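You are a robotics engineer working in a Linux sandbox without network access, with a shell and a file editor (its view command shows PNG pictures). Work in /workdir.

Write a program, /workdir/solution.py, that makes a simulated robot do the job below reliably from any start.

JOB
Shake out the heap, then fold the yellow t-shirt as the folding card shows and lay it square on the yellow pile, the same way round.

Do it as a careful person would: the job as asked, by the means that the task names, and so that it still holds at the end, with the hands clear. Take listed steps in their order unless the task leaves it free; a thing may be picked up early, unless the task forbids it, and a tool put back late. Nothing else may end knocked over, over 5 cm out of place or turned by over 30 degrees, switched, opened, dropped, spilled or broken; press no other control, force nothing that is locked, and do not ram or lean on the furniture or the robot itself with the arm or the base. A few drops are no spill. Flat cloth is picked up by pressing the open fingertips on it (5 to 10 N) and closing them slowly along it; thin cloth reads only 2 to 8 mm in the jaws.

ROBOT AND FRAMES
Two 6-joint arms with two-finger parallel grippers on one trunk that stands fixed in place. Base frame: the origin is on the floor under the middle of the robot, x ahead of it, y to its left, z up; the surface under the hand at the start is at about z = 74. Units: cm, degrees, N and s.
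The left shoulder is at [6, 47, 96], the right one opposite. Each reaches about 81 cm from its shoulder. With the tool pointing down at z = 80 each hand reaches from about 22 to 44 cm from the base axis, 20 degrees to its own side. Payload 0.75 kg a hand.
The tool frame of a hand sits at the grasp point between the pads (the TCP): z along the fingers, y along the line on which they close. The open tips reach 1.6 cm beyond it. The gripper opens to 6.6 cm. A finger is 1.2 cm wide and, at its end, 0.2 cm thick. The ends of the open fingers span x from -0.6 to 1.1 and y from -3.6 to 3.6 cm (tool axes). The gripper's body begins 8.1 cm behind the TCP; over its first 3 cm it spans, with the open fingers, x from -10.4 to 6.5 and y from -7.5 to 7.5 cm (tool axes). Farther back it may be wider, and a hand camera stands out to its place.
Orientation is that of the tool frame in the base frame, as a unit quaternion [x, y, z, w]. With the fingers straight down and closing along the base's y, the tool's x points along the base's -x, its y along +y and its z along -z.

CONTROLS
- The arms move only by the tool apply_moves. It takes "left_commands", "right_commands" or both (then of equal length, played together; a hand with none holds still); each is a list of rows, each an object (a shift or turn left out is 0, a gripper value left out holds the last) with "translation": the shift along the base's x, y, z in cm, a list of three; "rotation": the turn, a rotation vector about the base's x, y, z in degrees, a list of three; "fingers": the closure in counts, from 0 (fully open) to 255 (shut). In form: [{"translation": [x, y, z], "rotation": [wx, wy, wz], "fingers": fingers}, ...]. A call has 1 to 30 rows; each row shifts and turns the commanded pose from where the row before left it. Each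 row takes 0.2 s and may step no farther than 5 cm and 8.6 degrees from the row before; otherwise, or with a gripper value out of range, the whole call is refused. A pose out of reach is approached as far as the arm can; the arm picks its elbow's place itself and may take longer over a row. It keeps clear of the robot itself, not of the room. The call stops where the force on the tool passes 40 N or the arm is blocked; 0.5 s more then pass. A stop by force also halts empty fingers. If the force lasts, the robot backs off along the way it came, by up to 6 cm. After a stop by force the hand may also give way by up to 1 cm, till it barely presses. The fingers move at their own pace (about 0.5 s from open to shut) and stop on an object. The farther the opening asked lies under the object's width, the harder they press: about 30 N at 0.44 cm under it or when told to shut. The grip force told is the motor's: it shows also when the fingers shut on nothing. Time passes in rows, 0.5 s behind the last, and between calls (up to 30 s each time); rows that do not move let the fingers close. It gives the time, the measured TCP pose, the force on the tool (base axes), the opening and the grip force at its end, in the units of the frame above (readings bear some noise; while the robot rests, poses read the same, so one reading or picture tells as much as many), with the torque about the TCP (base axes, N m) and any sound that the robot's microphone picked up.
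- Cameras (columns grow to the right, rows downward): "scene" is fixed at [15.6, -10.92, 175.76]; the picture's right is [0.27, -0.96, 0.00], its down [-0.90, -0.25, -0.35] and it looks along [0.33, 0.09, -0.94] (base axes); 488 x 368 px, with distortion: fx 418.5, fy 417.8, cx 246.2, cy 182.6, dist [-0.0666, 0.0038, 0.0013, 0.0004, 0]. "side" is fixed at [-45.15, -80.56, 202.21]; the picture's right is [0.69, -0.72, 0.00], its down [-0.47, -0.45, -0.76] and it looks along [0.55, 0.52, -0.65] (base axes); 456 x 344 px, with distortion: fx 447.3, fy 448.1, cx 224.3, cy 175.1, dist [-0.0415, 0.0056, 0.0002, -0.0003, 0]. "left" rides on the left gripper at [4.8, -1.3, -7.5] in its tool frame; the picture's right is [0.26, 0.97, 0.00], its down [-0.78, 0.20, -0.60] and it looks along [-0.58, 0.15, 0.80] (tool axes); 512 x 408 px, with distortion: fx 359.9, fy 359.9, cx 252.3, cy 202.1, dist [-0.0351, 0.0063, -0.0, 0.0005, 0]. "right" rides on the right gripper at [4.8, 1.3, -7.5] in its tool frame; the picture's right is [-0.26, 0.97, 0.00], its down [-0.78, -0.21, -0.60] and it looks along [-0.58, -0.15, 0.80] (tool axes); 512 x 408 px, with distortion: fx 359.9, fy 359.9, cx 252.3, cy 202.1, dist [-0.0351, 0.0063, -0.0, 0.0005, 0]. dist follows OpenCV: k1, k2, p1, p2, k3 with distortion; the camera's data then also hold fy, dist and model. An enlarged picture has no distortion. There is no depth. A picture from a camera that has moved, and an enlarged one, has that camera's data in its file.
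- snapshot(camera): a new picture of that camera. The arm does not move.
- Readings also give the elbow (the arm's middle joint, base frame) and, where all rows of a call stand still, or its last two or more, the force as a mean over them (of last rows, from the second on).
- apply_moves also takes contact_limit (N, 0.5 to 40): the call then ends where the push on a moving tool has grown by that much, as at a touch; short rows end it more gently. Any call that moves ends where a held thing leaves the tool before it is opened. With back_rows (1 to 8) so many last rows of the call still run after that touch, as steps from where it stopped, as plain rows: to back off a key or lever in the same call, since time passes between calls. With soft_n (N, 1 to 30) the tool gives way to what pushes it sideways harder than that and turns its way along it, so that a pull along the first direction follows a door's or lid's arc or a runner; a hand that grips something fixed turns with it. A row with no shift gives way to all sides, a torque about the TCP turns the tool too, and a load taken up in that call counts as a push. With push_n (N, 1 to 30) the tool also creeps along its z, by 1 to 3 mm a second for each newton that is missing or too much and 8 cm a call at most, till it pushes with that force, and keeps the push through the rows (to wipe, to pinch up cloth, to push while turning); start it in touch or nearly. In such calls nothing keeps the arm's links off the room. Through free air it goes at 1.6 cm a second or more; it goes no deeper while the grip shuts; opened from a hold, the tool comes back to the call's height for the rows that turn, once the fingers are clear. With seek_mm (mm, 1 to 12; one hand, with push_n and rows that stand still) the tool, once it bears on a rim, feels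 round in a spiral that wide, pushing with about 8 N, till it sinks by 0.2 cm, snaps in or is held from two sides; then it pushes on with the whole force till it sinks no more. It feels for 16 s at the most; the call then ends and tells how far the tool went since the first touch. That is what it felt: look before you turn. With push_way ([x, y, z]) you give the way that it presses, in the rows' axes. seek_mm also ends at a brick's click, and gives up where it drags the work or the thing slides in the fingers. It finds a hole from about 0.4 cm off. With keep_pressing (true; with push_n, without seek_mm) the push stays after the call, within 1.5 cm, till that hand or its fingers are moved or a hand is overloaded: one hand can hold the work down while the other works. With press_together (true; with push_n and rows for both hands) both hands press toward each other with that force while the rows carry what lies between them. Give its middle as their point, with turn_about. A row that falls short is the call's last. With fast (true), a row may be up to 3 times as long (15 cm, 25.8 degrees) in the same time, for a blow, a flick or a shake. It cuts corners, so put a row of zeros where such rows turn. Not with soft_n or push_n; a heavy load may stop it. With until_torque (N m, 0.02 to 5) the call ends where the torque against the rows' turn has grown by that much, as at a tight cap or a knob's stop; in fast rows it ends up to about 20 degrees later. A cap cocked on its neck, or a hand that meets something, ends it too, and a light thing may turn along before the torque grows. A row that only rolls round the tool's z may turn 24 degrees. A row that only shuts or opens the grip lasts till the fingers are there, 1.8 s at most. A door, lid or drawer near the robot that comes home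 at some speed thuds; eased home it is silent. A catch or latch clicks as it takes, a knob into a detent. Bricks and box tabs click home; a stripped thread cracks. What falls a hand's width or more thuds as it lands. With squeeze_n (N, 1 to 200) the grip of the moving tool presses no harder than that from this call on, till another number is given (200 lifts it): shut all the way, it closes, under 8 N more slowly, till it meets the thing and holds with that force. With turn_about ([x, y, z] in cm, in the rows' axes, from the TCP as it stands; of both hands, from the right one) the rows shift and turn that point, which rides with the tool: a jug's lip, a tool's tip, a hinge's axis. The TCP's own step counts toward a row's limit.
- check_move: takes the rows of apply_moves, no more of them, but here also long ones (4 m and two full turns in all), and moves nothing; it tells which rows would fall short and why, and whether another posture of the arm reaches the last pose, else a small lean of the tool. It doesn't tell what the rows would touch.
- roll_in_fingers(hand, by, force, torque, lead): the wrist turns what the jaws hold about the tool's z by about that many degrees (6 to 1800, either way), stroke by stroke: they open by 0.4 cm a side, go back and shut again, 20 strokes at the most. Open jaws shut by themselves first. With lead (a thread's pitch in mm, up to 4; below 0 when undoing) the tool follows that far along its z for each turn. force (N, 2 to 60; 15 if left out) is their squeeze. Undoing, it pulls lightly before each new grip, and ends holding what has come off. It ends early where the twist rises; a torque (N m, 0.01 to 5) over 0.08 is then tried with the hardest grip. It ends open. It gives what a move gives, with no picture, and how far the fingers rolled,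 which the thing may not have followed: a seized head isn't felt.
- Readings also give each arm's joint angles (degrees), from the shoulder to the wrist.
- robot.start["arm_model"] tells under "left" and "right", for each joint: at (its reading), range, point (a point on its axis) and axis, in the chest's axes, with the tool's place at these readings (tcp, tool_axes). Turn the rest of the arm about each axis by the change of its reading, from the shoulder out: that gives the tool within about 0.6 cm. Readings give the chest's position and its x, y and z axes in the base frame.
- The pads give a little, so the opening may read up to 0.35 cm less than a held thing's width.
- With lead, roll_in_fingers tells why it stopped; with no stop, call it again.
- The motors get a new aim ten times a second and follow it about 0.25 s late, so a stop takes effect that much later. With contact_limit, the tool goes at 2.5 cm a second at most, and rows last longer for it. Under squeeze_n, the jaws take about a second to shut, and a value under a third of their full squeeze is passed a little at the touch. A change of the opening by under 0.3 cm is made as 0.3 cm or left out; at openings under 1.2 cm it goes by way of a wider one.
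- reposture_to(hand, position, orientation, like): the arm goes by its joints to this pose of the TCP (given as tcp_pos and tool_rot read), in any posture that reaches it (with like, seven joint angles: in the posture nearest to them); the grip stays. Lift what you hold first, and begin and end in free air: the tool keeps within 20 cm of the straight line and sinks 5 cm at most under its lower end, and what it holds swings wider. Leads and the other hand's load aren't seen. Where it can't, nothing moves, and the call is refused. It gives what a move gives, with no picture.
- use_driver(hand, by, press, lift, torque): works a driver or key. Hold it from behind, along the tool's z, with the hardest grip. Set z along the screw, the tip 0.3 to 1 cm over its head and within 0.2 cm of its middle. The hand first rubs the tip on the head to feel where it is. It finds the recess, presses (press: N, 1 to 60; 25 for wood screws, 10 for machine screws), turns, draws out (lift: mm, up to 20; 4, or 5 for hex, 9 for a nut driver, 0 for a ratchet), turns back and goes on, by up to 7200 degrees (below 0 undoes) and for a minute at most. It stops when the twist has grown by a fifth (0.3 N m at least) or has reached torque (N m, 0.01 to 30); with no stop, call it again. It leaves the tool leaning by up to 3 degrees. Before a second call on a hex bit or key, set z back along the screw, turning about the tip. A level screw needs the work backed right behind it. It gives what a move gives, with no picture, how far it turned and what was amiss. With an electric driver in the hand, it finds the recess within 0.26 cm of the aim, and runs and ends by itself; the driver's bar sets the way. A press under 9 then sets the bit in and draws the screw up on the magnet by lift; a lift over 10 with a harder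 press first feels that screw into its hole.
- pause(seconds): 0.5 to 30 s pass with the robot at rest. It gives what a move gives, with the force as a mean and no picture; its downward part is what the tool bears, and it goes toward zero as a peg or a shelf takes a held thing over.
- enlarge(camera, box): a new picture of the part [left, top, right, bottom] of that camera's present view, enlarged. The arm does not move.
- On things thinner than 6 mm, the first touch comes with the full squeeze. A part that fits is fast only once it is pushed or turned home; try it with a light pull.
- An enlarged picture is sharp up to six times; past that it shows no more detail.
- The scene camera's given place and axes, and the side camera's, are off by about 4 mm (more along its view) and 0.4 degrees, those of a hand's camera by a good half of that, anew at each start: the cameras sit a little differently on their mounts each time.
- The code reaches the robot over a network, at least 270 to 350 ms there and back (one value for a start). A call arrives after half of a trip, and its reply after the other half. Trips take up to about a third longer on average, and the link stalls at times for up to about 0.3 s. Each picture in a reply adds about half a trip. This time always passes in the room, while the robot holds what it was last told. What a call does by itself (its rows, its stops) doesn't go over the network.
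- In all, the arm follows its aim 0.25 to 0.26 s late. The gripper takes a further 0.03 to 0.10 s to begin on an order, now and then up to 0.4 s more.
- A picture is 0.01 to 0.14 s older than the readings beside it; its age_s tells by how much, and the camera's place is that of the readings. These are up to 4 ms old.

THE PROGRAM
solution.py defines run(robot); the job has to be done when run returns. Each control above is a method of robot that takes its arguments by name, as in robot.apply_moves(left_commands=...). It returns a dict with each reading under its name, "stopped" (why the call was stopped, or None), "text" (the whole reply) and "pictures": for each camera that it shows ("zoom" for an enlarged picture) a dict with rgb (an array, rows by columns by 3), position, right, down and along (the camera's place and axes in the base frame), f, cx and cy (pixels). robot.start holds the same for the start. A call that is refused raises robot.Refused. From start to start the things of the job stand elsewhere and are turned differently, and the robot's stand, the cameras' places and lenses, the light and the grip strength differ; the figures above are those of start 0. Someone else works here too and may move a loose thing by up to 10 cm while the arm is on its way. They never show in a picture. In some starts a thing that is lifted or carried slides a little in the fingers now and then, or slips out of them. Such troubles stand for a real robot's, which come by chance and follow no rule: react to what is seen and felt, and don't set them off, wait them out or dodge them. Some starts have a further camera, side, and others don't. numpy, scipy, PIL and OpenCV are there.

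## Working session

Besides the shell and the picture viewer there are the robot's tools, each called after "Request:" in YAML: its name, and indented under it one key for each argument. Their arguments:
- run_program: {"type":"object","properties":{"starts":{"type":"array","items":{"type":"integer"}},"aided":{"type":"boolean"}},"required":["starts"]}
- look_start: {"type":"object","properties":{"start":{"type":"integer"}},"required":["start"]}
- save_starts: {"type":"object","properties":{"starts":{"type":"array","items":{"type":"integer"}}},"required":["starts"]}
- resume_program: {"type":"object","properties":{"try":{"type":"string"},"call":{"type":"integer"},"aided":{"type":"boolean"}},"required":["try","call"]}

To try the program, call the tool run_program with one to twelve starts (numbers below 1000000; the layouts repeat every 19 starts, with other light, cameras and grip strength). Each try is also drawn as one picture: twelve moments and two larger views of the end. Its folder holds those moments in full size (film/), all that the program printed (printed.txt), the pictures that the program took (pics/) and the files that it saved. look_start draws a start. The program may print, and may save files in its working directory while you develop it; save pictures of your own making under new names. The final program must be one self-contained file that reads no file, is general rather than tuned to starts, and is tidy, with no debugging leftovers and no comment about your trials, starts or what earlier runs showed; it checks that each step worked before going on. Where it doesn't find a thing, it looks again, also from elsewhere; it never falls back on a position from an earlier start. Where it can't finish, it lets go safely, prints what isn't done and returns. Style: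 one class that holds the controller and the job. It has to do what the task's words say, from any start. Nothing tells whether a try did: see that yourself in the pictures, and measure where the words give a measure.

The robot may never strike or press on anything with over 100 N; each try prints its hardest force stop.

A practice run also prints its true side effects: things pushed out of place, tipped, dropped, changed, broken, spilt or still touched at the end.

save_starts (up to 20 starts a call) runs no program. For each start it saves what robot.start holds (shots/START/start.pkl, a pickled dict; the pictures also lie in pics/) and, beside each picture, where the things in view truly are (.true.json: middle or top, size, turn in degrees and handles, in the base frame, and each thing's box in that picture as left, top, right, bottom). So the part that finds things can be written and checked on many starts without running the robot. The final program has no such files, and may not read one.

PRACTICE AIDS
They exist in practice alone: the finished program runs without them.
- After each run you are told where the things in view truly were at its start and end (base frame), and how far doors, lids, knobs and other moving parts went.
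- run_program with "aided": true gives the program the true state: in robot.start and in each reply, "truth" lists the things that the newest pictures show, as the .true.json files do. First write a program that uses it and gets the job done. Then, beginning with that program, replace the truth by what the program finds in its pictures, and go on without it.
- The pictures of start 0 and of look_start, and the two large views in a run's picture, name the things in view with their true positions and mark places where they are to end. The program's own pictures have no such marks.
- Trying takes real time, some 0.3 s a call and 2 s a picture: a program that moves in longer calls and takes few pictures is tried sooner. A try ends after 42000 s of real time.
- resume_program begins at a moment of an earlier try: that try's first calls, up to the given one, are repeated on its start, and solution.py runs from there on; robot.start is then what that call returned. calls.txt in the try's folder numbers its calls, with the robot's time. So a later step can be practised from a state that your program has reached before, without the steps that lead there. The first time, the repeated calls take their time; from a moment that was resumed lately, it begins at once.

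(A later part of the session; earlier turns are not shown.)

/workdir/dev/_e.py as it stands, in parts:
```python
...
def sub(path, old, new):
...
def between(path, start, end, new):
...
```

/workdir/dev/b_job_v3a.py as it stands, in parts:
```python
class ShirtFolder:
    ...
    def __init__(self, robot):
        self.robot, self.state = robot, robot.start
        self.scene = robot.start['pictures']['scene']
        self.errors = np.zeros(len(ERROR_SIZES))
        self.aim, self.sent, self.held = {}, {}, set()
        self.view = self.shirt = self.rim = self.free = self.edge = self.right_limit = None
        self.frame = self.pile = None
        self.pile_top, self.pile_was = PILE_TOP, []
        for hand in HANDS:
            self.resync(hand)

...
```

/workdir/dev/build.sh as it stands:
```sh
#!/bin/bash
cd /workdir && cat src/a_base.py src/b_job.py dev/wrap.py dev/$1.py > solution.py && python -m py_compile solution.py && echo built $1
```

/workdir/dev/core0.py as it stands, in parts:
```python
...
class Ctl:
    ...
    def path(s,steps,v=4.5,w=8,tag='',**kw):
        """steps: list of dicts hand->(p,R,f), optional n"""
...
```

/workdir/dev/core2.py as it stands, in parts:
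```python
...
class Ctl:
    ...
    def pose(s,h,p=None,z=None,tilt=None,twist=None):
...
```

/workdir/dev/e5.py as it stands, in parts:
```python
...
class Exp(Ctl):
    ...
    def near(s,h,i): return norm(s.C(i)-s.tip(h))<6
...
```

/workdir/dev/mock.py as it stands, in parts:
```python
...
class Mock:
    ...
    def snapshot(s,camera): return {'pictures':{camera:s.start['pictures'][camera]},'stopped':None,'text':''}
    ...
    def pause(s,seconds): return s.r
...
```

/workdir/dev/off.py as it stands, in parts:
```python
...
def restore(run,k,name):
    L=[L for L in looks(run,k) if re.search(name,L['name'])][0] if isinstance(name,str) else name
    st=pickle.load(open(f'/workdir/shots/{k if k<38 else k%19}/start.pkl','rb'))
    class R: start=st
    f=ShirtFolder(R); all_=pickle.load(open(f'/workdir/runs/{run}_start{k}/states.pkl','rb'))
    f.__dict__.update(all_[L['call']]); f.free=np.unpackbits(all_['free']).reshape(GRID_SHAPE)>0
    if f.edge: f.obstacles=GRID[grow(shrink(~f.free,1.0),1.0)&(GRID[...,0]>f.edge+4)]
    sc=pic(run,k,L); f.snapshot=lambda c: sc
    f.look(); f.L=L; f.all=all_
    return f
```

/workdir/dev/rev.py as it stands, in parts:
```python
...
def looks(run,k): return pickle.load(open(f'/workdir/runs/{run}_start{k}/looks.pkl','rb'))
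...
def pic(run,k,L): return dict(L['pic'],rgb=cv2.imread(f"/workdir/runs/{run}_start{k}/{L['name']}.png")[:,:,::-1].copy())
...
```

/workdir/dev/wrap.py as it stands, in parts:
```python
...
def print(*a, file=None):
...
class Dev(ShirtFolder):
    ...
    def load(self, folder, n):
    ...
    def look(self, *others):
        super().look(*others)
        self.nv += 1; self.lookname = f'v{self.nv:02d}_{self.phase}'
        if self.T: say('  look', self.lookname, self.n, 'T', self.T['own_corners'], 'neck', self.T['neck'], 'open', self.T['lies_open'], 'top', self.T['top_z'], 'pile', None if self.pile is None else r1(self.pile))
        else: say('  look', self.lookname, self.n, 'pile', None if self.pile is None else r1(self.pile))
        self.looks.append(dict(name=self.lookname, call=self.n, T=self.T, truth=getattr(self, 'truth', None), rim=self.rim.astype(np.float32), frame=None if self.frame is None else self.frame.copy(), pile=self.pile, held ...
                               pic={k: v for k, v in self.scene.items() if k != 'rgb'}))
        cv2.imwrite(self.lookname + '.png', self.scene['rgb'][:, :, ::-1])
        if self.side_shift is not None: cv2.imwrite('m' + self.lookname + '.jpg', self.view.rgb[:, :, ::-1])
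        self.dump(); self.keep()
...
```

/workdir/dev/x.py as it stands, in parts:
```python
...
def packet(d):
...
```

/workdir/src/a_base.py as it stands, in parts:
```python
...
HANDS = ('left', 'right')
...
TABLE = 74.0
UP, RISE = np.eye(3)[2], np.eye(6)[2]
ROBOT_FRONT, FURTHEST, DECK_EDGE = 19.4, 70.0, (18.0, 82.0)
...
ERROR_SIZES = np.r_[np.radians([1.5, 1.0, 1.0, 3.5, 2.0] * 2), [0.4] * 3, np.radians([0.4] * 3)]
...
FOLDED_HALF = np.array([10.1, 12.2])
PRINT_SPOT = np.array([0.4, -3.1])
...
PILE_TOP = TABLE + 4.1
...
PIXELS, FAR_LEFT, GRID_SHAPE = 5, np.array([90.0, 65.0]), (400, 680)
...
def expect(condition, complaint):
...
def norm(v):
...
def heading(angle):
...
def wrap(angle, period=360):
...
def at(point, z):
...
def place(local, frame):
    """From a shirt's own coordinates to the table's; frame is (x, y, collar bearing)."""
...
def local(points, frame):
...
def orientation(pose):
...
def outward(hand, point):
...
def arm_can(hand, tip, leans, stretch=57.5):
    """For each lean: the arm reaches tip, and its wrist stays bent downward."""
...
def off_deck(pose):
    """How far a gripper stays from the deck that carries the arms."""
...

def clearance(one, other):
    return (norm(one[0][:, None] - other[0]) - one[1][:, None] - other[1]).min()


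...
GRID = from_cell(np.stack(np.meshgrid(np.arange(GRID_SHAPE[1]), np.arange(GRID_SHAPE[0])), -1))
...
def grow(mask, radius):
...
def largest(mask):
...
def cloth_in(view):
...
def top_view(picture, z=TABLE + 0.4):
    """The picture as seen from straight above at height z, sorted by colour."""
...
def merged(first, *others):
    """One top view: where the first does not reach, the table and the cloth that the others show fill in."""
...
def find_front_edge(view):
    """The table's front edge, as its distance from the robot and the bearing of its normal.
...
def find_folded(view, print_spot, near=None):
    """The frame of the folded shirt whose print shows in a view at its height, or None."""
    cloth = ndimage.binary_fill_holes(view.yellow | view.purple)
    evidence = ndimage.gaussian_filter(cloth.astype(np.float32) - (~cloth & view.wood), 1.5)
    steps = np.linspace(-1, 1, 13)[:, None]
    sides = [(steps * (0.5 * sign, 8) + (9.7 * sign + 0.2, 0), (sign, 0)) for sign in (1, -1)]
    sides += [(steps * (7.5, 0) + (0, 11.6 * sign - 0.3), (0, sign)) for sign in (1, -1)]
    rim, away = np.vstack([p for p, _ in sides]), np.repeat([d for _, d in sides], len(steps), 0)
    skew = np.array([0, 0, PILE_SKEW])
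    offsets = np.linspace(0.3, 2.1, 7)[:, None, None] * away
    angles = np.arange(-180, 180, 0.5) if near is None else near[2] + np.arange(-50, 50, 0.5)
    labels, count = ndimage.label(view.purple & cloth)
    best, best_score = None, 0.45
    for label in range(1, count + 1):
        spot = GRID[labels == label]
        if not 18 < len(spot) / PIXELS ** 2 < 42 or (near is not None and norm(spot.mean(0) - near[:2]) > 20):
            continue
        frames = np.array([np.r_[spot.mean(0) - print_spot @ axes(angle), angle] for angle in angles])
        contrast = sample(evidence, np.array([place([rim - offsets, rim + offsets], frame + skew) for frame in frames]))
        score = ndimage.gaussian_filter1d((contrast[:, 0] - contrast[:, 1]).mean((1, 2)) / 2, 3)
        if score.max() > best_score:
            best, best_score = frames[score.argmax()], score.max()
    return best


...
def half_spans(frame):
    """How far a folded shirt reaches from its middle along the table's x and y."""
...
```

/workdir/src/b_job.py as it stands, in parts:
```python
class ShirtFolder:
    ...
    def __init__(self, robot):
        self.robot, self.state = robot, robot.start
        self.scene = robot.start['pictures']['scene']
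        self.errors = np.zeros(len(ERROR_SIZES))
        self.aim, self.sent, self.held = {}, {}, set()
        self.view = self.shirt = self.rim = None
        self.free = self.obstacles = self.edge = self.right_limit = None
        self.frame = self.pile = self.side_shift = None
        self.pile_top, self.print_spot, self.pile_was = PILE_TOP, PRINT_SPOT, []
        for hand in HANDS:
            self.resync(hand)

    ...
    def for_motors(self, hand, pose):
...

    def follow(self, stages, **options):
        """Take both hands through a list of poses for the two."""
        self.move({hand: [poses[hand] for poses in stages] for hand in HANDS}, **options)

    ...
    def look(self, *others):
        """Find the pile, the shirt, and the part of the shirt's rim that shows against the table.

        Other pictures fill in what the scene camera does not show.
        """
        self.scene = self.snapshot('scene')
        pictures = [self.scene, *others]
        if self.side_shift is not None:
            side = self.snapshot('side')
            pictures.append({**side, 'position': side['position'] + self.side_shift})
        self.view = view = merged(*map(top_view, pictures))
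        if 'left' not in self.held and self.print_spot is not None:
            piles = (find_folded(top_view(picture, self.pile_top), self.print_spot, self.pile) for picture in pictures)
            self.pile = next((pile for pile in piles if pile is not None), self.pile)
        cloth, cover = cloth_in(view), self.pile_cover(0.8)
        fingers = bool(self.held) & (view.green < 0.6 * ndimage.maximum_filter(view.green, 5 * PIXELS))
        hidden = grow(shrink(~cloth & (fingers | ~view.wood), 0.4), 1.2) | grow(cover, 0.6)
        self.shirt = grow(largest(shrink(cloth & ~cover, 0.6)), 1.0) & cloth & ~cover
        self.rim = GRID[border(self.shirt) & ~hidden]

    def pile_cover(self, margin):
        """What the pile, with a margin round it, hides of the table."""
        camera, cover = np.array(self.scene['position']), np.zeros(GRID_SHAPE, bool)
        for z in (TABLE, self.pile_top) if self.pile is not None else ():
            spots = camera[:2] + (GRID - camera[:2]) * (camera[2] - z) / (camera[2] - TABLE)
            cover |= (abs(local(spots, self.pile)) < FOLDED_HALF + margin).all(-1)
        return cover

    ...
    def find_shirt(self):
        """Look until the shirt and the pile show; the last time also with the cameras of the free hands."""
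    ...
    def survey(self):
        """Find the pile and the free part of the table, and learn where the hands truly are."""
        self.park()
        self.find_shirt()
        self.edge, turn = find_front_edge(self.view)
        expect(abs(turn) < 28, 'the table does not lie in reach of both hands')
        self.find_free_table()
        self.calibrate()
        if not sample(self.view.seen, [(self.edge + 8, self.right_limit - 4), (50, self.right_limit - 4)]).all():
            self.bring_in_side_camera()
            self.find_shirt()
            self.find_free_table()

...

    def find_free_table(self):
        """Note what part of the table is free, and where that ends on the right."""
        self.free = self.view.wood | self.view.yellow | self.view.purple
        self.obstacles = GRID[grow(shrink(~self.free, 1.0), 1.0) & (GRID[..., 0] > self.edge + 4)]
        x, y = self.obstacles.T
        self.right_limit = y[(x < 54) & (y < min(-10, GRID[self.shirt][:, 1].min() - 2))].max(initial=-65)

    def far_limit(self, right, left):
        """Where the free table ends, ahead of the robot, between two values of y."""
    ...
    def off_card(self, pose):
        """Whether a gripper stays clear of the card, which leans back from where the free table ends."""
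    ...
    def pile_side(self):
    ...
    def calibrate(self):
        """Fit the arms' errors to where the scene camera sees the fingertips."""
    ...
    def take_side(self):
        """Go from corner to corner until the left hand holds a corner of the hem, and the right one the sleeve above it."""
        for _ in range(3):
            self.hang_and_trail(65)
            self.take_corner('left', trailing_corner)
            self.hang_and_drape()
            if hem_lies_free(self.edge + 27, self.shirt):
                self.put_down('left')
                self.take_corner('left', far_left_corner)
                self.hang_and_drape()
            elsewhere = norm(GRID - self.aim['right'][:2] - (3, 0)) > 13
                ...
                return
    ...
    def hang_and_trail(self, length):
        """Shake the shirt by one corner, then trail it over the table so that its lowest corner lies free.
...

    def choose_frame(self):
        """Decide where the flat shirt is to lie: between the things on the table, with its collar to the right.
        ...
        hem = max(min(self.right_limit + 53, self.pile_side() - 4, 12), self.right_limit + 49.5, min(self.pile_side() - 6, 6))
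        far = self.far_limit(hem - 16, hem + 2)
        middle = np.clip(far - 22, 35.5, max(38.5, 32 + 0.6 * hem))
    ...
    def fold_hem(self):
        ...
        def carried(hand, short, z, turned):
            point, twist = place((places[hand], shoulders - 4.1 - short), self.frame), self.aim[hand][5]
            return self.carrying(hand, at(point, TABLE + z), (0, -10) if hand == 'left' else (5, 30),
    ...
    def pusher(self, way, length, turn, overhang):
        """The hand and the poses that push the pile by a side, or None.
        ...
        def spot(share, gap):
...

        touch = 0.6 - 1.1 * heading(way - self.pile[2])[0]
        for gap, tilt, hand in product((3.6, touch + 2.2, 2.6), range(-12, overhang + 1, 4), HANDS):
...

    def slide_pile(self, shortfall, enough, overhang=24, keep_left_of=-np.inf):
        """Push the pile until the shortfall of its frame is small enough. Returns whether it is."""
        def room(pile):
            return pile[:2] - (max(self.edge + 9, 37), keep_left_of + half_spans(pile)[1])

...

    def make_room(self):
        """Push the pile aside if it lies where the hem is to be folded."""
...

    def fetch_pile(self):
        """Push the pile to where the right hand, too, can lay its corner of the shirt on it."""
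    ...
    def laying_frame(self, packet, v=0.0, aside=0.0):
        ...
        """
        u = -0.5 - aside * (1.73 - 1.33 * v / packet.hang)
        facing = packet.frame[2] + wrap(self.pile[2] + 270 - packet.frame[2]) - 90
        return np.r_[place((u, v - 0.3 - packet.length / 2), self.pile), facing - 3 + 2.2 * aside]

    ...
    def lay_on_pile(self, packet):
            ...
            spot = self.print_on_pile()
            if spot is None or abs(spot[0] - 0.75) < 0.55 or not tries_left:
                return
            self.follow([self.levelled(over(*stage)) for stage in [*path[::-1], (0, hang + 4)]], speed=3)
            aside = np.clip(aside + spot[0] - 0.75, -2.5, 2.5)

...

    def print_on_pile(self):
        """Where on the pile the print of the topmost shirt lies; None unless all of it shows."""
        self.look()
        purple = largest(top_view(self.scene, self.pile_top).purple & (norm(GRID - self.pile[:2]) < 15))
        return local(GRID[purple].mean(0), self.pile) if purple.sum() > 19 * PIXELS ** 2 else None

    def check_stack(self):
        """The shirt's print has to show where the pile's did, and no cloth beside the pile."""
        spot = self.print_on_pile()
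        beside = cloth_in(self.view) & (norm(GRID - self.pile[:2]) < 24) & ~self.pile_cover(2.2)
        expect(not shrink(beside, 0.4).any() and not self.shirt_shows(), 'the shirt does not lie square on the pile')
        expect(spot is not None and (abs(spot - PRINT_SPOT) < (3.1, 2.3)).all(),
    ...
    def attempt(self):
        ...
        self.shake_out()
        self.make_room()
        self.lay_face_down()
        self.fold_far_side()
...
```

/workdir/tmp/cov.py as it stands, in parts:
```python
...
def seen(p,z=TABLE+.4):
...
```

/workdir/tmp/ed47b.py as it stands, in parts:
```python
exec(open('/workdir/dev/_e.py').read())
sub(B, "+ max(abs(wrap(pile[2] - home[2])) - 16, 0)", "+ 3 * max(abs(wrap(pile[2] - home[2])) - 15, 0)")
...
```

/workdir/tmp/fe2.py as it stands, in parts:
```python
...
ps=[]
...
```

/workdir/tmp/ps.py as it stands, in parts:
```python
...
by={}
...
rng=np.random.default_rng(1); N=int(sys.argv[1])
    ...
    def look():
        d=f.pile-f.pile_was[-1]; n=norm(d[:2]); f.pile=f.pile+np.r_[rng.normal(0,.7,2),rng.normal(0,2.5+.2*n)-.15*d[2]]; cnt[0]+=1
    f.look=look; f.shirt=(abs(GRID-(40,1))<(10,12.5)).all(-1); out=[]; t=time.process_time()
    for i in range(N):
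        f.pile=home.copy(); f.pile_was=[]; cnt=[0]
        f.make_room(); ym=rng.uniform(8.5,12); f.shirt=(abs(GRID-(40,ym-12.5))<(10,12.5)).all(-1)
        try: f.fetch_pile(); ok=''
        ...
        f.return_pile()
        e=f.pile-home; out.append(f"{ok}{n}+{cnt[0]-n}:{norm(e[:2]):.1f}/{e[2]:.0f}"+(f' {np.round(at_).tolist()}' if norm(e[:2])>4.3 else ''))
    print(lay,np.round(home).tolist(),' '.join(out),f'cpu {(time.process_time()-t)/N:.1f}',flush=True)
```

```bash
cd /workdir; cat > tmp/e1.py <<'EOF'
exec(open('/workdir/dev/_e.py').read())
# --- pile pushing
sub(B, '''    def follow(self, stages, **options):''', '''    def reaches(self, hand, *poses):
        """Whether the robot would take a hand through these poses."""
        before = self.aim[hand], self.sent[hand]
        rows = [row for pose in poses for row in self.rows({hand: pose}, [hand], 14)[hand]]
        self.aim[hand], self.sent[hand] = before
        return 'fall short' not in self.robot.check_move(**{hand + '_commands': rows[:30]})['text']

    def follow(self, stages, **options):''')
between(B, '''        touch = 0.6 - 1.1 * heading(way - self.pile[2])[0]''', '''    def slide_pile(''', '''        touch, hands = 0.6 - 1.1 * heading(way - self.pile[2])[0], [hand for hand in HANDS if hand not in self.held]
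        for gap, tilt, hand in product((3.6, touch + 2.2, 2.6), range(-12, overhang + 1, 4), hands):
            spots = [spot(0, gap), *(spot(share, touch) for share in (0, 0.33, 0.67, 1)), spot(1, 3)]
            for facing, lean in ((180, tilt), (0, 12 - tilt)):
                turns = [wrap(now + facing - outward(hand, (x, y))) for x, y, now in spots]
                poses = [np.r_[x, y, TABLE + 1.1, lean * heading(now + facing), outward(hand, (x, y)) + turned]
                         for (x, y, now), turned in zip(spots, turns)]
                if (max(np.abs(turns)) < 160 and poses[0][0] > ROBOT_FRONT + 0.9
                        and all(arm_can(hand, pose[:3], pose[None, 3:5], 58.0)[0] and off_deck(pose) > 0.3 for pose in poses)
                        and (heading(way)[0] > -0.7 or self.off_card(poses[0]))
                        and off_body(self.for_motors(hand, poses[0]))
                        and self.reaches(hand, poses[0] + 14 * RISE, poses[0], poses[-2])):
                    return hand, poses
        return None

''')
sub(A, '''def clearance(one, other):''', '''def off_body(pose):
    """Whether a gripper at the table's height keeps the distance that the robot demands from its own body."""
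    return pose[0] + orientation(pose).apply([(0.5, 4, -8), (0.5, -4, -8)])[:, 0].min() > 21.2


def clearance(one, other):''')
sub(B, "(max(self.edge + 9, 37), keep_left_of", "(max(self.edge + 9, 39), keep_left_of")
# --- cameras
sub(B, "self.frame = self.pile = self.side_shift = None", "self.frame = self.pile = None\n        self.pictures, self.side_shift = [], np.zeros(3)")
between(B, '''        self.scene = self.snapshot('scene')
        pictures = [self.scene, *others]''', '''        cloth, cover = cloth_in(view)''', '''        self.scene = self.snapshot('scene')
        self.pictures = [self.scene, *others]
        if 'side' in self.robot.start['pictures']:
            side = self.snapshot('side')
            self.pictures.insert(1, {**side, 'position': side['position'] + self.side_shift})
        if 'left' not in self.held and self.print_spot is not None:
            self.pile = next((pile for pile in map(self.pile_in, self.pictures) if pile is not None), self.pile)
        views = [top_view(picture) for picture in self.pictures]
        for picture, view in zip(self.pictures[1:], views[1:]):
            view.seen &= ~self.pile_cover(3, picture)
        self.view = view = merged(*views)
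''')
sub(B, '''    def pile_cover(self, margin):
        """What the pile, with a margin round it, hides of the table."""
        camera, cover = np.array(self.scene['position']), np.zeros(GRID_SHAPE, bool)''', '''    def pile_in(self, picture):
        return find_folded(top_view(picture, self.pile_top), self.print_spot, self.pile)

    def pile_cover(self, margin, picture=None):
        """What the pile, with a margin round it, hides of the table."""
        camera, cover = np.array((picture or self.scene)['position']), np.zeros(GRID_SHAPE, bool)''')
between(B, '''        self.edge, turn = find_front_edge(self.view)''', '''    def find_free_table(self):''', '''        self.edge, turn = find_front_edge(top_view(self.scene))
        expect(abs(turn) < 28, 'the table does not lie in reach of both hands')
        self.line_up_side_camera()
        self.find_shirt()
        self.find_free_table()
        self.calibrate()

    def line_up_side_camera(self):
        """Line the side camera, if there is one, up with the scene camera by the print on the pile."""
        piles = [self.pile_in(picture) for picture in self.pictures[:2]]
        if 'side' in self.robot.start['pictures'] and all(pile is not None for pile in piles):
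            self.side_shift = self.side_shift + at(place(PRINT_SPOT, piles[0]) - place(PRINT_SPOT, piles[1]), 0)

''')
sub(A, '''        if not 18 < len(spot) / PIXELS ** 2 < 42 or (near is not None and norm(spot.mean(0) - near[:2]) > 20):''',
 '''        whole = 18 < len(spot) / PIXELS ** 2 < 42 and view.seen[grow(labels == label, 1)].all()
        if not whole or (near is not None and norm(spot.mean(0) - near[:2]) > 20):''')
# --- room for the hem
between(B, '''    def choose_frame(self):''', '''        far = self.far_limit(hem - 16''', '''    def hem_line(self):
        """The y at which the flat shirt's hem is to lie, so that there is room for its collar on the right."""
        return max(min(self.right_limit + 53, self.pile_side() - 4, 12), min(self.right_limit + 49.5, 22),
                   min(self.pile_side() - 6, 6))

    def choose_frame(self):
        """Decide where the flat shirt is to lie: between the things on the table, with its collar to the right.

        Returns the y along which the left hand carries the hem, and the x up to which the table is free there.
        """
        hem = self.hem_line()
''')
between(B, '''    def make_room(self):''', '''    def fetch_pile(self):''', '''    def make_room(self, y):
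        """Push the pile aside until all of it lies to the left of y."""
        self.slide_pile(lambda pile: max(y + 1.5 - pile[1] + half_spans(pile)[1], 0), 1.5)

''')
sub(B, "        self.make_room()\n", "        self.make_room(12)\n")
sub(B, '''            self.hang_and_trail(65)
''', '''            self.hang_and_trail(65)
            self.make_room(self.hem_line() + 3)
''')
# --- stacking
sub(B, "u = -0.5 - aside * (1.73 - 1.33 * v / packet.hang)", "share = v / packet.hang\n        u = 1.6 * share - 1.2 - aside * (1.73 - 1.33 * share)")
sub(B, "place((u, v - 0.3 - packet.length / 2), self.pile), facing - 3 + 2.2 * aside]", "place((u, v + 0.1 - packet.length / 2), self.pile), facing - 2.5 + 2.2 * aside]")
sub(B, "abs(spot[0] - 0.75) < 0.55", "abs(spot[0] - 0.8) < 0.55"); sub(B, "spot[0] - 0.75, -2.5", "spot[0] - 0.8, -2.5")
sub(B, "shoulders - 4.1 - short", "shoulders - 5 - short")
between(B, '''    def print_on_pile(self):''', '''    def check_stack(self):''', '''    def print_on_pile(self):
        """Where on the pile the print of the topmost shirt lies; None if it is hidden."""
        self.look()
        distance = norm(GRID - place(PRINT_SPOT, self.pile))
        views = [top_view(picture, self.pile_top) for picture in self.pictures]
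        view = max(views, key=lambda view: view.seen[distance < 6].mean())
        purple = largest(view.purple & (distance < 13))
        expect(purple.sum() > 7 * PIXELS ** 2 or view.yellow[distance < 4].mean() < 0.7, 'the folded shirt has come open')
        return local(GRID[purple].mean(0), self.pile) if purple.sum() > (14 if self.held else 19) * PIXELS ** 2 else None

''')
sub(W, "if self.side_shift is not None: cv2.imwrite('m' + self.lookname + '.jpg', self.view.rgb[:, :, ::-1])", "if len(self.pictures) > 1: cv2.imwrite('s' + self.lookname + '.png', self.pictures[1]['rgb'][:, :, ::-1])")
EOF
python tmp/e1.py && dev/build.sh v5; cat dev/mock.py | head -50; cat dev/_e.py
```

```text
built v5
"""Kinematics-free stand-in for the robot, to catch plain errors before a real run."""
import pickle,sys,os,json,numpy as np,copy
from scipy.spatial.transform import Rotation as Rot
class Mock:
    class Refused(Exception): pass
    def __init__(s,start):
        s.start=pickle.load(open(f'/workdir/shots/{start}/start.pkl','rb'))
        s.start['truth']=json.load(open(f'/workdir/shots/{start}/pics/000_scene.true.json'))['things']
        s.r={k:copy.deepcopy(v) for k,v in s.start.items() if k!='pictures'}; s.r['pictures']={}
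    def apply_moves(s,left_commands=None,right_commands=None,fast=False,**kw):
        if left_commands and right_commands: assert len(left_commands)==len(right_commands)
        s.r=dict(s.r)
        for h,rows in(('left',left_commands),('right',right_commands)):
            if not rows: continue
            assert 1<=len(rows)<=30
            for row in rows:
                t=np.array(row.get('translation',[0,0,0])); w=np.array(row.get('rotation',[0,0,0]))
                assert np.linalg.norm(t)<=(15 if fast else 5) and np.linalg.norm(w)<=(25.8 if fast else 8.6),row
                s.r[h+'_tcp_pos']=np.round(s.r[h+'_tcp_pos']+t,3).tolist()
                s.r[h+'_tool_rot']=(Rot.from_rotvec(w,degrees=True)*Rot.from_quat(s.r[h+'_tool_rot'])).as_quat().tolist()
                if 'fingers' in row: assert 0<=row['fingers']<=255; s.r[h+'_gripper_width']=max(.3,6.6*(1-row['fingers']/255))
        s.r['time_s']=round(s.r['time_s']+.2*len(left_commands or right_commands)+.9,1)
        return s.r
    def snapshot(s,camera): return {'pictures':{camera:s.start['pictures'][camera]},'stopped':None,'text':''}
    def enlarge(s,camera,box): return {'pictures':{'zoom':s.start['pictures'][camera]},'stopped':None,'text':''}
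    def pause(s,seconds): return s.r
if __name__=='__main__':
    d='/workdir/tmp/mock/start'+sys.argv[1]; os.makedirs(d,exist_ok=True); os.chdir(d)
    sys.path.insert(0,'/workdir'); import solution
    solution.run(Mock(int(sys.argv[1])))
import re
def sub(path, old, new):
    s = open(path).read(); assert s.count(old) == 1, (s.count(old), old); open(path, 'w').write(s.replace(old, new))
def between(path, start, end, new):
    s = open(path).read(); assert s.count(start) == 1, (s.count(start), start); i = s.index(start); j = s.index(end, i + 1)
    open(path, 'w').write(s[:i] + new + s[j:])
A, B, W = '/workdir/src/a_base.py', '/workdir/src/b_job.py', '/workdir/dev/wrap.py'
```

```bash
cd /workdir; cat > tmp/pv2.py <<'EOF'
import glob,pickle,json,sys
exec(open('src/a_base.py').read())
from multiprocessing import Pool
def one(d):
    k=int(d.split('/')[1]); st=pickle.load(open(d+'/start.pkl','rb')); T=None
    for c in('scene','side'):
        for t in json.load(open(f'{d}/pics/000_{c}.true.json'))['things']:
            if t['name'].startswith('folded yellow') and t['centre'][2]>76.5: T=np.r_[t['centre'][:2],t['yaw']+90]
    if T is None: return k,None,None,0
    out=[]
    for c in('scene','side'):
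        v=top_view(st['pictures'][c],PILE_TOP); p=find_folded(v,PRINT_SPOT); out.append(None if p is None else np.r_[(p-T)[:2],wrap((p-T)[2])])
        if c=='scene': seen=v.seen[(abs(local(GRID,T))<FOLDED_HALF+1).all(-1)].mean()
    return k,*out,seen
R=Pool(2).map(one,sorted(glob.glob('shots/*'),key=lambda d:int(d.split('/')[1])))
for i,c in((1,'scene'),(2,'side')):
    E=np.array([r[i] for r in R if r[i] is not None]); print(c,len(E),'of',len(R),'median',np.median(E,0).round(2),'sd',(1.48*np.median(abs(E-np.median(E,0)),0)).round(2))
for k,a,b,s in R:
    if s<0.93 or (a is not None and (abs(a)>(1.6,1.6,3.5)).any()) or (b is not None and (abs(b)>(3,3,7)).any()): print(k,k%19,None if a is None else a.round(1),None if b is None else b.round(1),round(s,2))
EOF
python tmp/pv2.py
```

```text
scene 50 of 119 median [0.12 0.17 0.  ] sd [0.48 0.55 1.48]
side 87 of 119 median [0.08 0.2  1.5 ] sd [0.44 0.54 3.7 ]
0 0 None [ -3.5  -2.7 -81. ] 1.0
14 14 [1.1 0.3 5.5] [-0.4 -0.7 -1.5] 1.0
35 16 [-0.2  0.6 -1.5] [-0.7  0.7  8. ] 1.0
213 4 None None 0.91
217 8 [ 0.2 -0.1  0. ] [-1.3  0.8 10.5] 1.0
218 9 [-0.7 -0.3 -5. ] [-0.1 -0.2  3. ] 1.0
223 14 [0.6 1.8 0.5] [-0.1  0.9  6.5] 1.0
233 5 None None 0
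240 12 None [0.5 0.8 7.5] 1.0
259 12 [ 0.5 -0.3 -1.5] [-0.9 -1.3 -7.5] 1.0
272 6 [ 0.4 -0.1 -1. ] [ 1.2 -0.3  3.5] 0.86
275 9 None [ -2.3  -3.3 -80. ] 1.0
279 13 [ 0.1 -0.2  1.5] [ 0.3 -1.  -7.5] 0.99
```

```bash
cd /workdir; cat > tmp/e2.py <<'EOF'
exec(open('/workdir/dev/_e.py').read())
sub(B, '''            self.pile = next((pile for pile in map(self.pile_in, self.pictures) if pile is not None), self.pile)
''', '''            piles = (self.pile_in(pictures) for pictures in [self.pictures, *([other] for other in others)])
            self.pile = next((pile for pile in piles if pile is not None), self.pile)
''')
sub(B, '''    def pile_in(self, picture):
        return find_folded(top_view(picture, self.pile_top), self.print_spot, self.pile)
''', '''    def pile_view(self, pictures):
        return merged(*(top_view(picture, self.pile_top) for picture in pictures))

    def pile_in(self, pictures):
        return find_folded(self.pile_view(pictures), self.print_spot, self.pile)
''')
sub(B, "piles = [self.pile_in(picture) for picture in self.pictures[:2]]", "piles = [self.pile_in([picture]) for picture in self.pictures[:2]]")
between(B, '''        distance = norm(GRID - place(PRINT_SPOT, self.pile))''', '''        purple = largest(view.purple & (distance''', '''        view, distance = self.pile_view(self.pictures), norm(GRID - place(PRINT_SPOT, self.pile))
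''')
sub('/workdir/dev/mock.py', "    def pause(s,seconds)", "    def check_move(s,**k): return {'text':'every row is in reach'}\n    def pause(s,seconds)")
sub('/workdir/dev/off.py', "class R: start=st", "class R:\n        start=st\n        def check_move(**k): return {'text':'every row is in reach'}")
sub('/workdir/dev/off.py', "sc=pic(run,k,L); f.snapshot=lambda c: sc", """sc=pic(run,k,L); sp=f"/workdir/runs/{run}_start{k}/s{L['name']}.png"; P={'scene':sc}
    if f.side_shift is None: f.side_shift=np.zeros(3)
    if os.path.exists(sp): P['side']=dict(f.cams['side'],rgb=cv2.imread(sp)[:,:,::-1].copy())
    else: st['pictures'].pop('side',None)
    f.snapshot=lambda c: P[c]""")
sub('/workdir/tmp/ps.py', "f.make_room();", "f.make_room(12);")
EOF
python tmp/e2.py && dev/build.sh v5; (python tmp/ps.py 6 0 1 2 3 4 5 6 7 8 > tmp/p1.txt 2>&1 &  python tmp/ps.py 6 9 10 11 12 14 15 16 17 18 > tmp/p2.txt 2>&1; wait); cat tmp/p1.txt tmp/p2.txt
```

```text
built v5
0 [40.0, 25.0, 4.0] 1+1:1.4/-2 1+1:0.7/-0 1+1:0.2/-1 1+1:0.6/-7 1+0:2.0/-7 2+0:2.9/-4 cpu 0.3
1 [47.0, 22.0, 10.0] 3+1:1.1/-7 3+1:0.8/3 3+1:2.9/-7 3+2:2.5/2 2+1:2.4/-0 4+4:0.5/-11 cpu 0.7
2 [51.0, 28.0, 18.0] 2+2:1.8/6 2+2:1.6/-5 2+2:1.9/-1 3+3:1.2/-5 3+2:1.8/-5 2+3:1.2/-8 cpu 0.5
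3 [41.0, 22.0, 5.0] 2+0:2.2/-6 2+0:2.3/-8 2+0:1.9/-7 2+0:2.5/-8 2+0:1.6/-5 3+0:1.1/-12 cpu 0.2
4 [38.0, 36.0, 5.0] 1+1:0.6/-7 1+2:1.8/-1 1+1:0.8/-5 1+1:0.1/-5 1+1:0.3/-12 1+1:0.8/0 cpu 0.2
5 [46.0, 43.0, 1.0] 2+2:0.9/-7 2+2:0.5/-1 3+3:1.6/-1 3+2:1.3/-1 2+2:2.9/-5 2+6:1.0/-7 cpu 0.6
6 [43.0, 25.0, 3.0] 1+1:1.7/-5 2+2:0.6/-1 2+0:2.9/-6 2+2:0.8/-3 2+4:0.9/4 2+1:1.7/-3 cpu 0.3
7 [53.0, 40.0, -10.0] 2+2:2.4/-4 3+2:1.2/7 3+6:1.1/8 3+5:0.9/-12 3+4:1.5/-6 6+2:0.8/10 cpu 1.4
8 [44.0, 31.0, 13.0] 1+1:1.3/-2 2+2:1.4/1 3+2:1.1/1 2+3:1.6/-18 4+2:1.8/-12 2+2:0.1/-12 cpu 1.1
9 [51.0, 19.0, 8.0] 3+2:1.0/2 3+3:1.2/2 3+3:0.7/-6 2+2:1.2/-1 2+2:0.9/-2 3+3:1.1/-9 cpu 0.7
10 [46.0, 31.0, 25.0] 3+3:0.6/-2 2+6:1.9/-5 3+2:0.5/-11 4+4:1.1/3 2+5:0.4/-8 2+4:4.9/-21 [42.0, 19.0, 2.0] cpu 1.3
11 [45.0, 21.0, 8.0] 3+1:2.1/-3 3+1:3.0/1 2+0:1.2/-13 2+2:1.7/-5 4+4:1.0/6 3+1:0.7/-9 cpu 0.4
12 [39.0, 39.0, 0.0] 1+1:1.0/-1 1+1:0.8/-8 1+1:1.1/7 1+1:1.6/2 1+1:0.8/-6 1+1:0.7/2 cpu 0.3
14 [48.0, 21.0, 6.0] 3+3:0.8/5 2+2:3.0/-1 3+3:1.0/-4 3+1:1.3/-6 3+1:1.7/-10 3+3:1.0/-1 cpu 0.5
15 [39.0, 28.0, 6.0] 2+1:0.6/-1 2+1:0.4/1 1+1:0.8/-7 1+1:0.9/-3 1+1:0.9/8 1+1:0.9/-2 cpu 0.2
16 [44.0, 32.0, 6.0] 1+1:1.0/9 1+1:2.0/-2 2+2:1.8/1 3+3:1.5/-2 2+3:1.5/-5 3+2:2.0/3 cpu 0.4
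17 [38.0, 35.0, -10.0] 1+1:0.1/7 1+1:1.3/-2 1+1:0.8/-6 2+2:2.3/6 2+1:2.9/8 3+2:4.9/3 [42.0, 21.0, -2.0] cpu 0.5
18 [48.0, 33.0, -24.0] 2+2:1.1/-4 2+2:2.2/4 2+2:1.2/7 3+2:1.1/-1 2+2:1.9/-3 3+3:2.1/5 cpu 0.6
```

```bash
cd /workdir; python - <<'EOF'
exec(open('/workdir/dev/_e.py').read())
P='/workdir/tmp/ps.py'
sub(P,"cnt[0]+=1\n","cnt[0]+=1; tr.append(np.round(f.pile).astype(int).tolist())\n")
sub(P,"f.pile_was=[]; cnt=[0]","f.pile_was=[]; cnt=[0]; tr=[]; f.errors=rng.normal(0,.7,len(ERROR_SIZES))*ERROR_SIZES")
sub(P,"(f' {np.round(at_).tolist()}' if norm(e[:2])>4.3 else '')","(f'\\n   BAD {tr}\\n' if norm(e[:2])>3.9 or abs(e[2])>22 or ok else '')")
EOF
(python tmp/ps.py 24 10 17 5 2 > tmp/p1.txt 2>&1 &  python tmp/ps.py 24 7 18 4 8 12 > tmp/p2.txt 2>&1; wait); cat tmp/p1.txt tmp/p2.txt
```

```text
10 [46.0, 31.0, 25.0] 2+5:4.9/-19
   BAD [[49, 20, 3], [42, 19, 8], [49, 18, -2], [51, 29, -11], [51, 34, -8], [51, 30, 8], [51, 32, 6]]
 2+2:3.0/-27
   BAD [[48, 21, 5], [41, 20, 5], [49, 20, 0], [49, 31, -2]]
 3+5:0.9/-7 3+4:0.2/-9 3+3:1.5/-16 2+3:3.4/-21 2+2:1.2/-7 2+3:1.3/-4 4+2:1.3/-2 2+2:0.3/3 2+2:0.9/-2 2+7:2.4/-23
   BAD [[48, 20, 4], [42, 20, 1], [48, 21, 1], [47, 32, -4], [47, 30, -3], [48, 32, 2], [48, 32, 1], [48, 30, 6], [49, 32, 2]]
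 3+2:1.1/1 3+3:1.5/-1 2+6:1.7/-5 3+5:0.7/-9 2+5:1.1/2 3+4:0.9/-6 2+4:0.2/-16 3+6:0.7/-8 2+3:0.8/-3 3+5:1.5/-2 2+6:1.1/-6 2+4:0.8/5 cpu 1.6
17 [38.0, 35.0, -10.0] 1+3:0.8/7 1+1:1.5/5 1+1:0.4/7 1+1:1.2/-1 1+1:0.5/7 1+1:1.8/-5 1+1:0.7/-2 1+1:1.3/5 1+1:0.9/-1 1+1:0.9/-3 1+1:1.2/5 1+1:0.4/2 4+4:0.5/12 1+1:0.9/-1 3+4:0.9/-1 1+1:0.8/4 1+1:0.9/8 1+1:0.9/6 1+1:1.3/2 1+1:1.0/8 1+1:1.4/6 1+5:1.8/6 1+1:1.7/7 1+1:1.1/-7 cpu 0.4
5 [46.0, 43.0, 1.0] 2+3:2.8/-8 3+4:1.3/4 2+2:0.5/2 2+5:1.3/-7 3+2:0.7/-1 2+2:1.1/-7 3+3:1.3/-0 3+3:0.9/-0 2+2:0.6/7 3+2:0.8/-6 2+2:1.3/-4 2+3:0.6/8 3+4:2.4/-10 5+12:1.4/-6 2+2:1.4/4 4+4:0.6/7 3+3:0.9/-4 2+2:0.7/-1 3+2:2.1/2 2+2:2.5/-6 2+3:2.5/-11 2+3:1.8/-6 2+2:1.0/-4 3+4:1.3/3 cpu 0.7
2 [51.0, 28.0, 18.0] X[39.0, 25.0, 17.0],11.3 1+1:0.3/-0
   BAD [[39, 25, 17], [51, 28, 17]]
 X[39.0, 25.0, 17.0],10.9 1+1:0.8/1
   BAD [[39, 25, 17], [51, 29, 19]]
 2+1:2.0/3 X[39.0, 24.0, 13.0],11.4 1+1:0.5/-9
   BAD [[39, 24, 13], [51, 28, 8]]
 2+2:0.9/1 X[41.0, 23.0, 14.0],9.7 2+2:0.6/2
   BAD [[39, 26, 19], [41, 23, 14], [40, 25, 19], [52, 29, 20]]
 1+1:0.5/7 2+2:1.0/-1 X[39.0, 26.0, 19.0],11.1 1+2:1.6/1
   BAD [[39, 26, 19], [51, 31, 15], [51, 30, 18]]
 X[39.0, 25.0, 23.0],11.0 1+1:0.9/0
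   BAD [[39, 25, 23], [51, 29, 18]]
 X[41.0, 25.0, 14.0],10.6 2+1:0.8/-9
   BAD [[40, 26, 16], [41, 25, 14], [52, 28, 8]]
 2+1:2.1/-0 2+2:1.4/-2 2+3:1.9/-6 2+2:1.0/-8 X[39.0, 25.0, 17.0],11.2 1+1:1.0/9
   BAD [[39, 25, 17], [51, 29, 26]]
 2+2:0.6/-5 2+2:1.6/-4 X[39.0, 25.0, 12.0],11.4 1+1:1.2/3
   BAD [[39, 25, 12], [51, 27, 21]]
 X[39.0, 24.0, 21.0],9.9 1+1:0.4/1
   BAD [[39, 24, 21], [51, 28, 18]]
 2+2:1.0/-6 X[39.0, 24.0, 15.0],9.5 1+1:1.6/1
   BAD [[39, 24, 15], [49, 28, 18]]
 X[40.0, 26.0, 10.0],11.6 1+1:0.8/3
   BAD [[40, 26, 10], [52, 28, 21]]
 4+2:1.5/3 cpu 0.4
7 [53.0, 40.0, -10.0] 2+3:1.5/1 3+3:2.2/5 3+3:2.4/6 3+4:0.4/-6 2+2:2.2/-4 3+5:2.5/-2 2+2:1.7/-6 2+3:0.5/-10 3+2:1.2/-5 2+2:0.2/-2 3+3:1.0/7 2+2:0.9/-11 2+2:1.1/2 4+3:1.2/12 3+2:1.0/0 3+3:3.3/-11 2+3:0.9/-5 3+5:0.9/-8 2+3:2.2/7 2+2:2.0/-3 2+3:1.3/2 2+2:1.3/-2 3+2:1.3/-1 3+3:0.6/-4 cpu 0.9
18 [48.0, 33.0, -24.0] 2+3:1.0/-9 3+3:1.3/7 2+2:0.7/7 1+1:0.7/-9 2+2:0.3/-5 2+2:0.5/1 3+3:0.7/4 2+2:0.5/10 4+5:1.8/-5 2+3:0.3/-8 2+2:2.0/1 2+2:1.2/-0 2+2:1.4/6 3+2:0.7/4 2+2:1.2/12 3+2:2.4/1 4+3:1.3/6 2+3:1.0/-0 2+2:1.3/6 2+1:0.8/-1 2+4:1.5/5 3+3:1.4/-1 4+3:1.8/4 3+2:0.7/5 cpu 1.0
4 [38.0, 36.0, 5.0] 1+1:0.8/-6 2+2:0.7/-8 2+1:0.9/8 1+1:1.1/-8 1+1:1.0/-14 1+1:0.7/-8 1+2:2.1/-5 1+1:1.2/-5 1+1:1.0/-3 1+1:0.3/-5 1+1:1.4/-11 1+1:0.2/-8 1+2:1.4/-1 1+1:1.1/-10 1+1:0.5/1 1+1:1.3/-3 1+1:0.5/-14 1+1:0.9/-6 1+1:1.2/0 1+1:1.8/7 1+1:1.6/2 1+1:1.2/-4 1+1:0.8/-7 1+1:0.8/2 cpu 0.3
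8 [44.0, 31.0, 13.0] 3+2:0.9/-12 2+3:1.7/-1 2+2:0.7/-12 2+2:1.2/-5 2+2:0.3/-3 3+2:1.1/-8 2+2:0.5/-10 2+2:0.4/-5 2+2:1.4/-6 2+2:0.8/-9 2+2:0.8/-3 2+2:1.3/-6 2+2:0.3/-3 3+2:0.4/-1 2+2:0.8/-1 2+2:0.4/-5 2+2:0.8/-4 3+4:0.5/1 2+2:1.5/-3 2+2:0.3/-6 2+2:1.3/-9 2+2:1.9/0 2+2:1.5/3 2+2:1.4/0 cpu 0.5
12 [39.0, 39.0, 0.0] 1+1:1.4/1 1+1:1.1/5 1+1:1.6/-4 1+1:1.0/-3 1+1:0.6/9 1+3:1.4/11 1+1:0.3/-6 1+1:1.0/-8 1+1:0.6/-5 1+2:2.4/0 1+1:0.1/-16 2+1:1.1/-2 1+1:1.1/-11 1+1:0.7/-16 1+1:0.7/1 1+1:0.3/-5 1+1:0.5/6 1+1:0.9/-0 1+1:2.8/-4 1+1:0.9/-2 1+1:1.5/7 1+1:1.2/8 1+1:0.7/-9 1+1:0.5/-11 cpu 0.2
```

```bash
cd /workdir; cat > tmp/p2.py <<'EOF'
exec(open('/workdir/tmp/ps.py').read().split('rng=')[0])
for lay in (2,10,7,9):
    run,k=by[lay]; LL=looks(run,k); f=restore(run,k,[L for L in LL if 'loose' in L['name']][0]); print(lay,f.pile,[round(f.far_limit(y-4,y+4)) for y in range(10,50,5)])
    for turn in range(-24,25,4):
        p=f.pusher(f.pile[2]+180,11,turn,24); print('  ',turn,p and (p[0],p[1][0].round(1)))
EOF
python tmp/p2.py
```

```text
2 [51.0505176  28.30219171 17.5       ] [74, 75, 77, 78, 79, 90, 90, 86]
   -24 ('left', array([67.6, 28.3, 75.1, 22.9,  7.2, 17.5]))
   -20 ('left', array([67.4, 29.1, 75.1, 19.1,  6. , 17.5]))
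   -16 ('left', array([67.1, 29.9, 75.1, 19.1,  6. , 17.5]))
   -12 ('left', array([66.9, 30.7, 75.1, 19.1,  6. , 17.5]))
   -8 ('left', array([66.6, 31.5, 75.1, 15.3,  4.8, 17.5]))
   -4 ('left', array([66.4, 32.3, 75.1, 15.3,  4.8, 17.5]))
   0 ('left', array([66.1, 33.1, 75.1, 11.4,  3.6, 17.5]))
   4 ('left', array([65.9, 33.8, 75.1, 11.4,  3.6, 17.5]))
   8 ('left', array([65.6, 34.6, 75.1, 11.4,  3.6, 17.5]))
   12 ('left', array([65.4, 35.4, 75.1,  7.6,  2.4, 17.5]))
   16 ('left', array([65.1, 36.2, 75.1,  7.6,  2.4, 17.5]))
   20 ('left', array([64.9, 37. , 75.1,  7.6,  2.4, 17.5]))
   24 ('left', array([64.6, 37.8, 75.1,  7.6,  2.4, 17.5]))
10 [46.2704859 30.99161   25.       ] [71, 71, 70, 70, 69, 69, 72, 81]
   -24 ('left', array([62.7, 33.2, 75.1,  7.3,  3.4, 25. ]))
   -20 ('left', array([62.3, 33.9, 75.1,  7.3,  3.4, 25. ]))
   -16 ('left', array([62. , 34.7, 75.1,  3.6,  1.7, 25. ]))
   -12 ('left', array([61.6, 35.4, 75.1,  0. ,  0. , 25. ]))
   -8 ('left', array([61.3, 36.2, 75.1, -3.6, -1.7, 25. ]))
   -4 ('left', array([60.9, 36.9, 75.1, -3.6, -1.7, 25. ]))
   0 ('left', array([60.6, 37.7, 75.1, -7.3, -3.4, 25. ]))
   4 ('left', array([60.2, 38.4, 75.1, -7.3, -3.4, 25. ]))
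   8 ('left', array([59.9, 39.2, 75.1, -7.3, -3.4, 25. ]))
   12 ('left', array([ 59.5,  39.9,  75.1, -10.9,  -5.1,  25. ]))
   16 ('left', array([ 59.2,  40.7,  75.1, -10.9,  -5.1,  25. ]))
   20 ('left', array([ 58.8,  41.4,  75.1, -10.9,  -5.1,  25. ]))
   24 ('left', array([ 58.5,  42.2,  75.1, -10.9,  -5.1,  25. ]))
7 [52.8336471  40.27203043 -9.5       ] [82, 81, 81, 80, 80, 80, 79, 79]
   -24 ('left', array([67.6, 32.8, 75.1, 15.8, -2.6, -9.5]))
   -20 ('left', array([67.7, 33.6, 75.1, 15.8, -2.6, -9.5]))
   -16 ('left', array([67.9, 34.4, 75.1, 15.8, -2.6, -9.5]))
   -12 ('left', array([68. , 35.2, 75.1, 15.8, -2.6, -9.5]))
   -8 ('left', array([68.1, 36. , 75.1, 15.8, -2.6, -9.5]))
   -4 ('left', array([68.3, 36.9, 75.1, 15.8, -2.6, -9.5]))
   0 ('left', array([68.4, 37.7, 75.1, 15.8, -2.6, -9.5]))
   4 ('left', array([68.6, 38.5, 75.1, 15.8, -2.6, -9.5]))
   8 ('left', array([68.7, 39.3, 75.1, 15.8, -2.6, -9.5]))
   12 ('left', array([68.8, 40.1, 75.1, 15.8, -2.6, -9.5]))
   16 ('left', array([69. , 40.9, 75.1, 15.8, -2.6, -9.5]))
   20 ('left', array([69.1, 41.7, 75.1, 15.8, -2.6, -9.5]))
   24 ('left', array([69.2, 42.5, 75.1, 15.8, -2.6, -9.5]))
9 [50.9995311  18.74138658  7.5       ] [76, 76, 75, 75, 90, 90, 80, 52]
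   -24 None
   -20 None
   -16 None
   -12 None
   -8 None
   -4 None
   0 ('left', array([65.7, 20.7, 75.1, 23.8,  3.1,  7.5]))
   4 ('left', array([65.6, 21.5, 75.1, 23.8,  3.1,  7.5]))
   8 ('left', array([66.4, 22.4, 75.1, 23.8,  3.1,  7.5]))
   12 ('left', array([66.3, 23.3, 75.1, 23.8,  3.1,  7.5]))
   16 ('left', array([66.2, 24.1, 75.1, 23.8,  3.1,  7.5]))
   20 ('left', array([66.1, 24.9, 75.1, 19.8,  2.6,  7.5]))
   24 ('left', array([66. , 25.7, 75.1, 19.8,  2.6,  7.5]))
```

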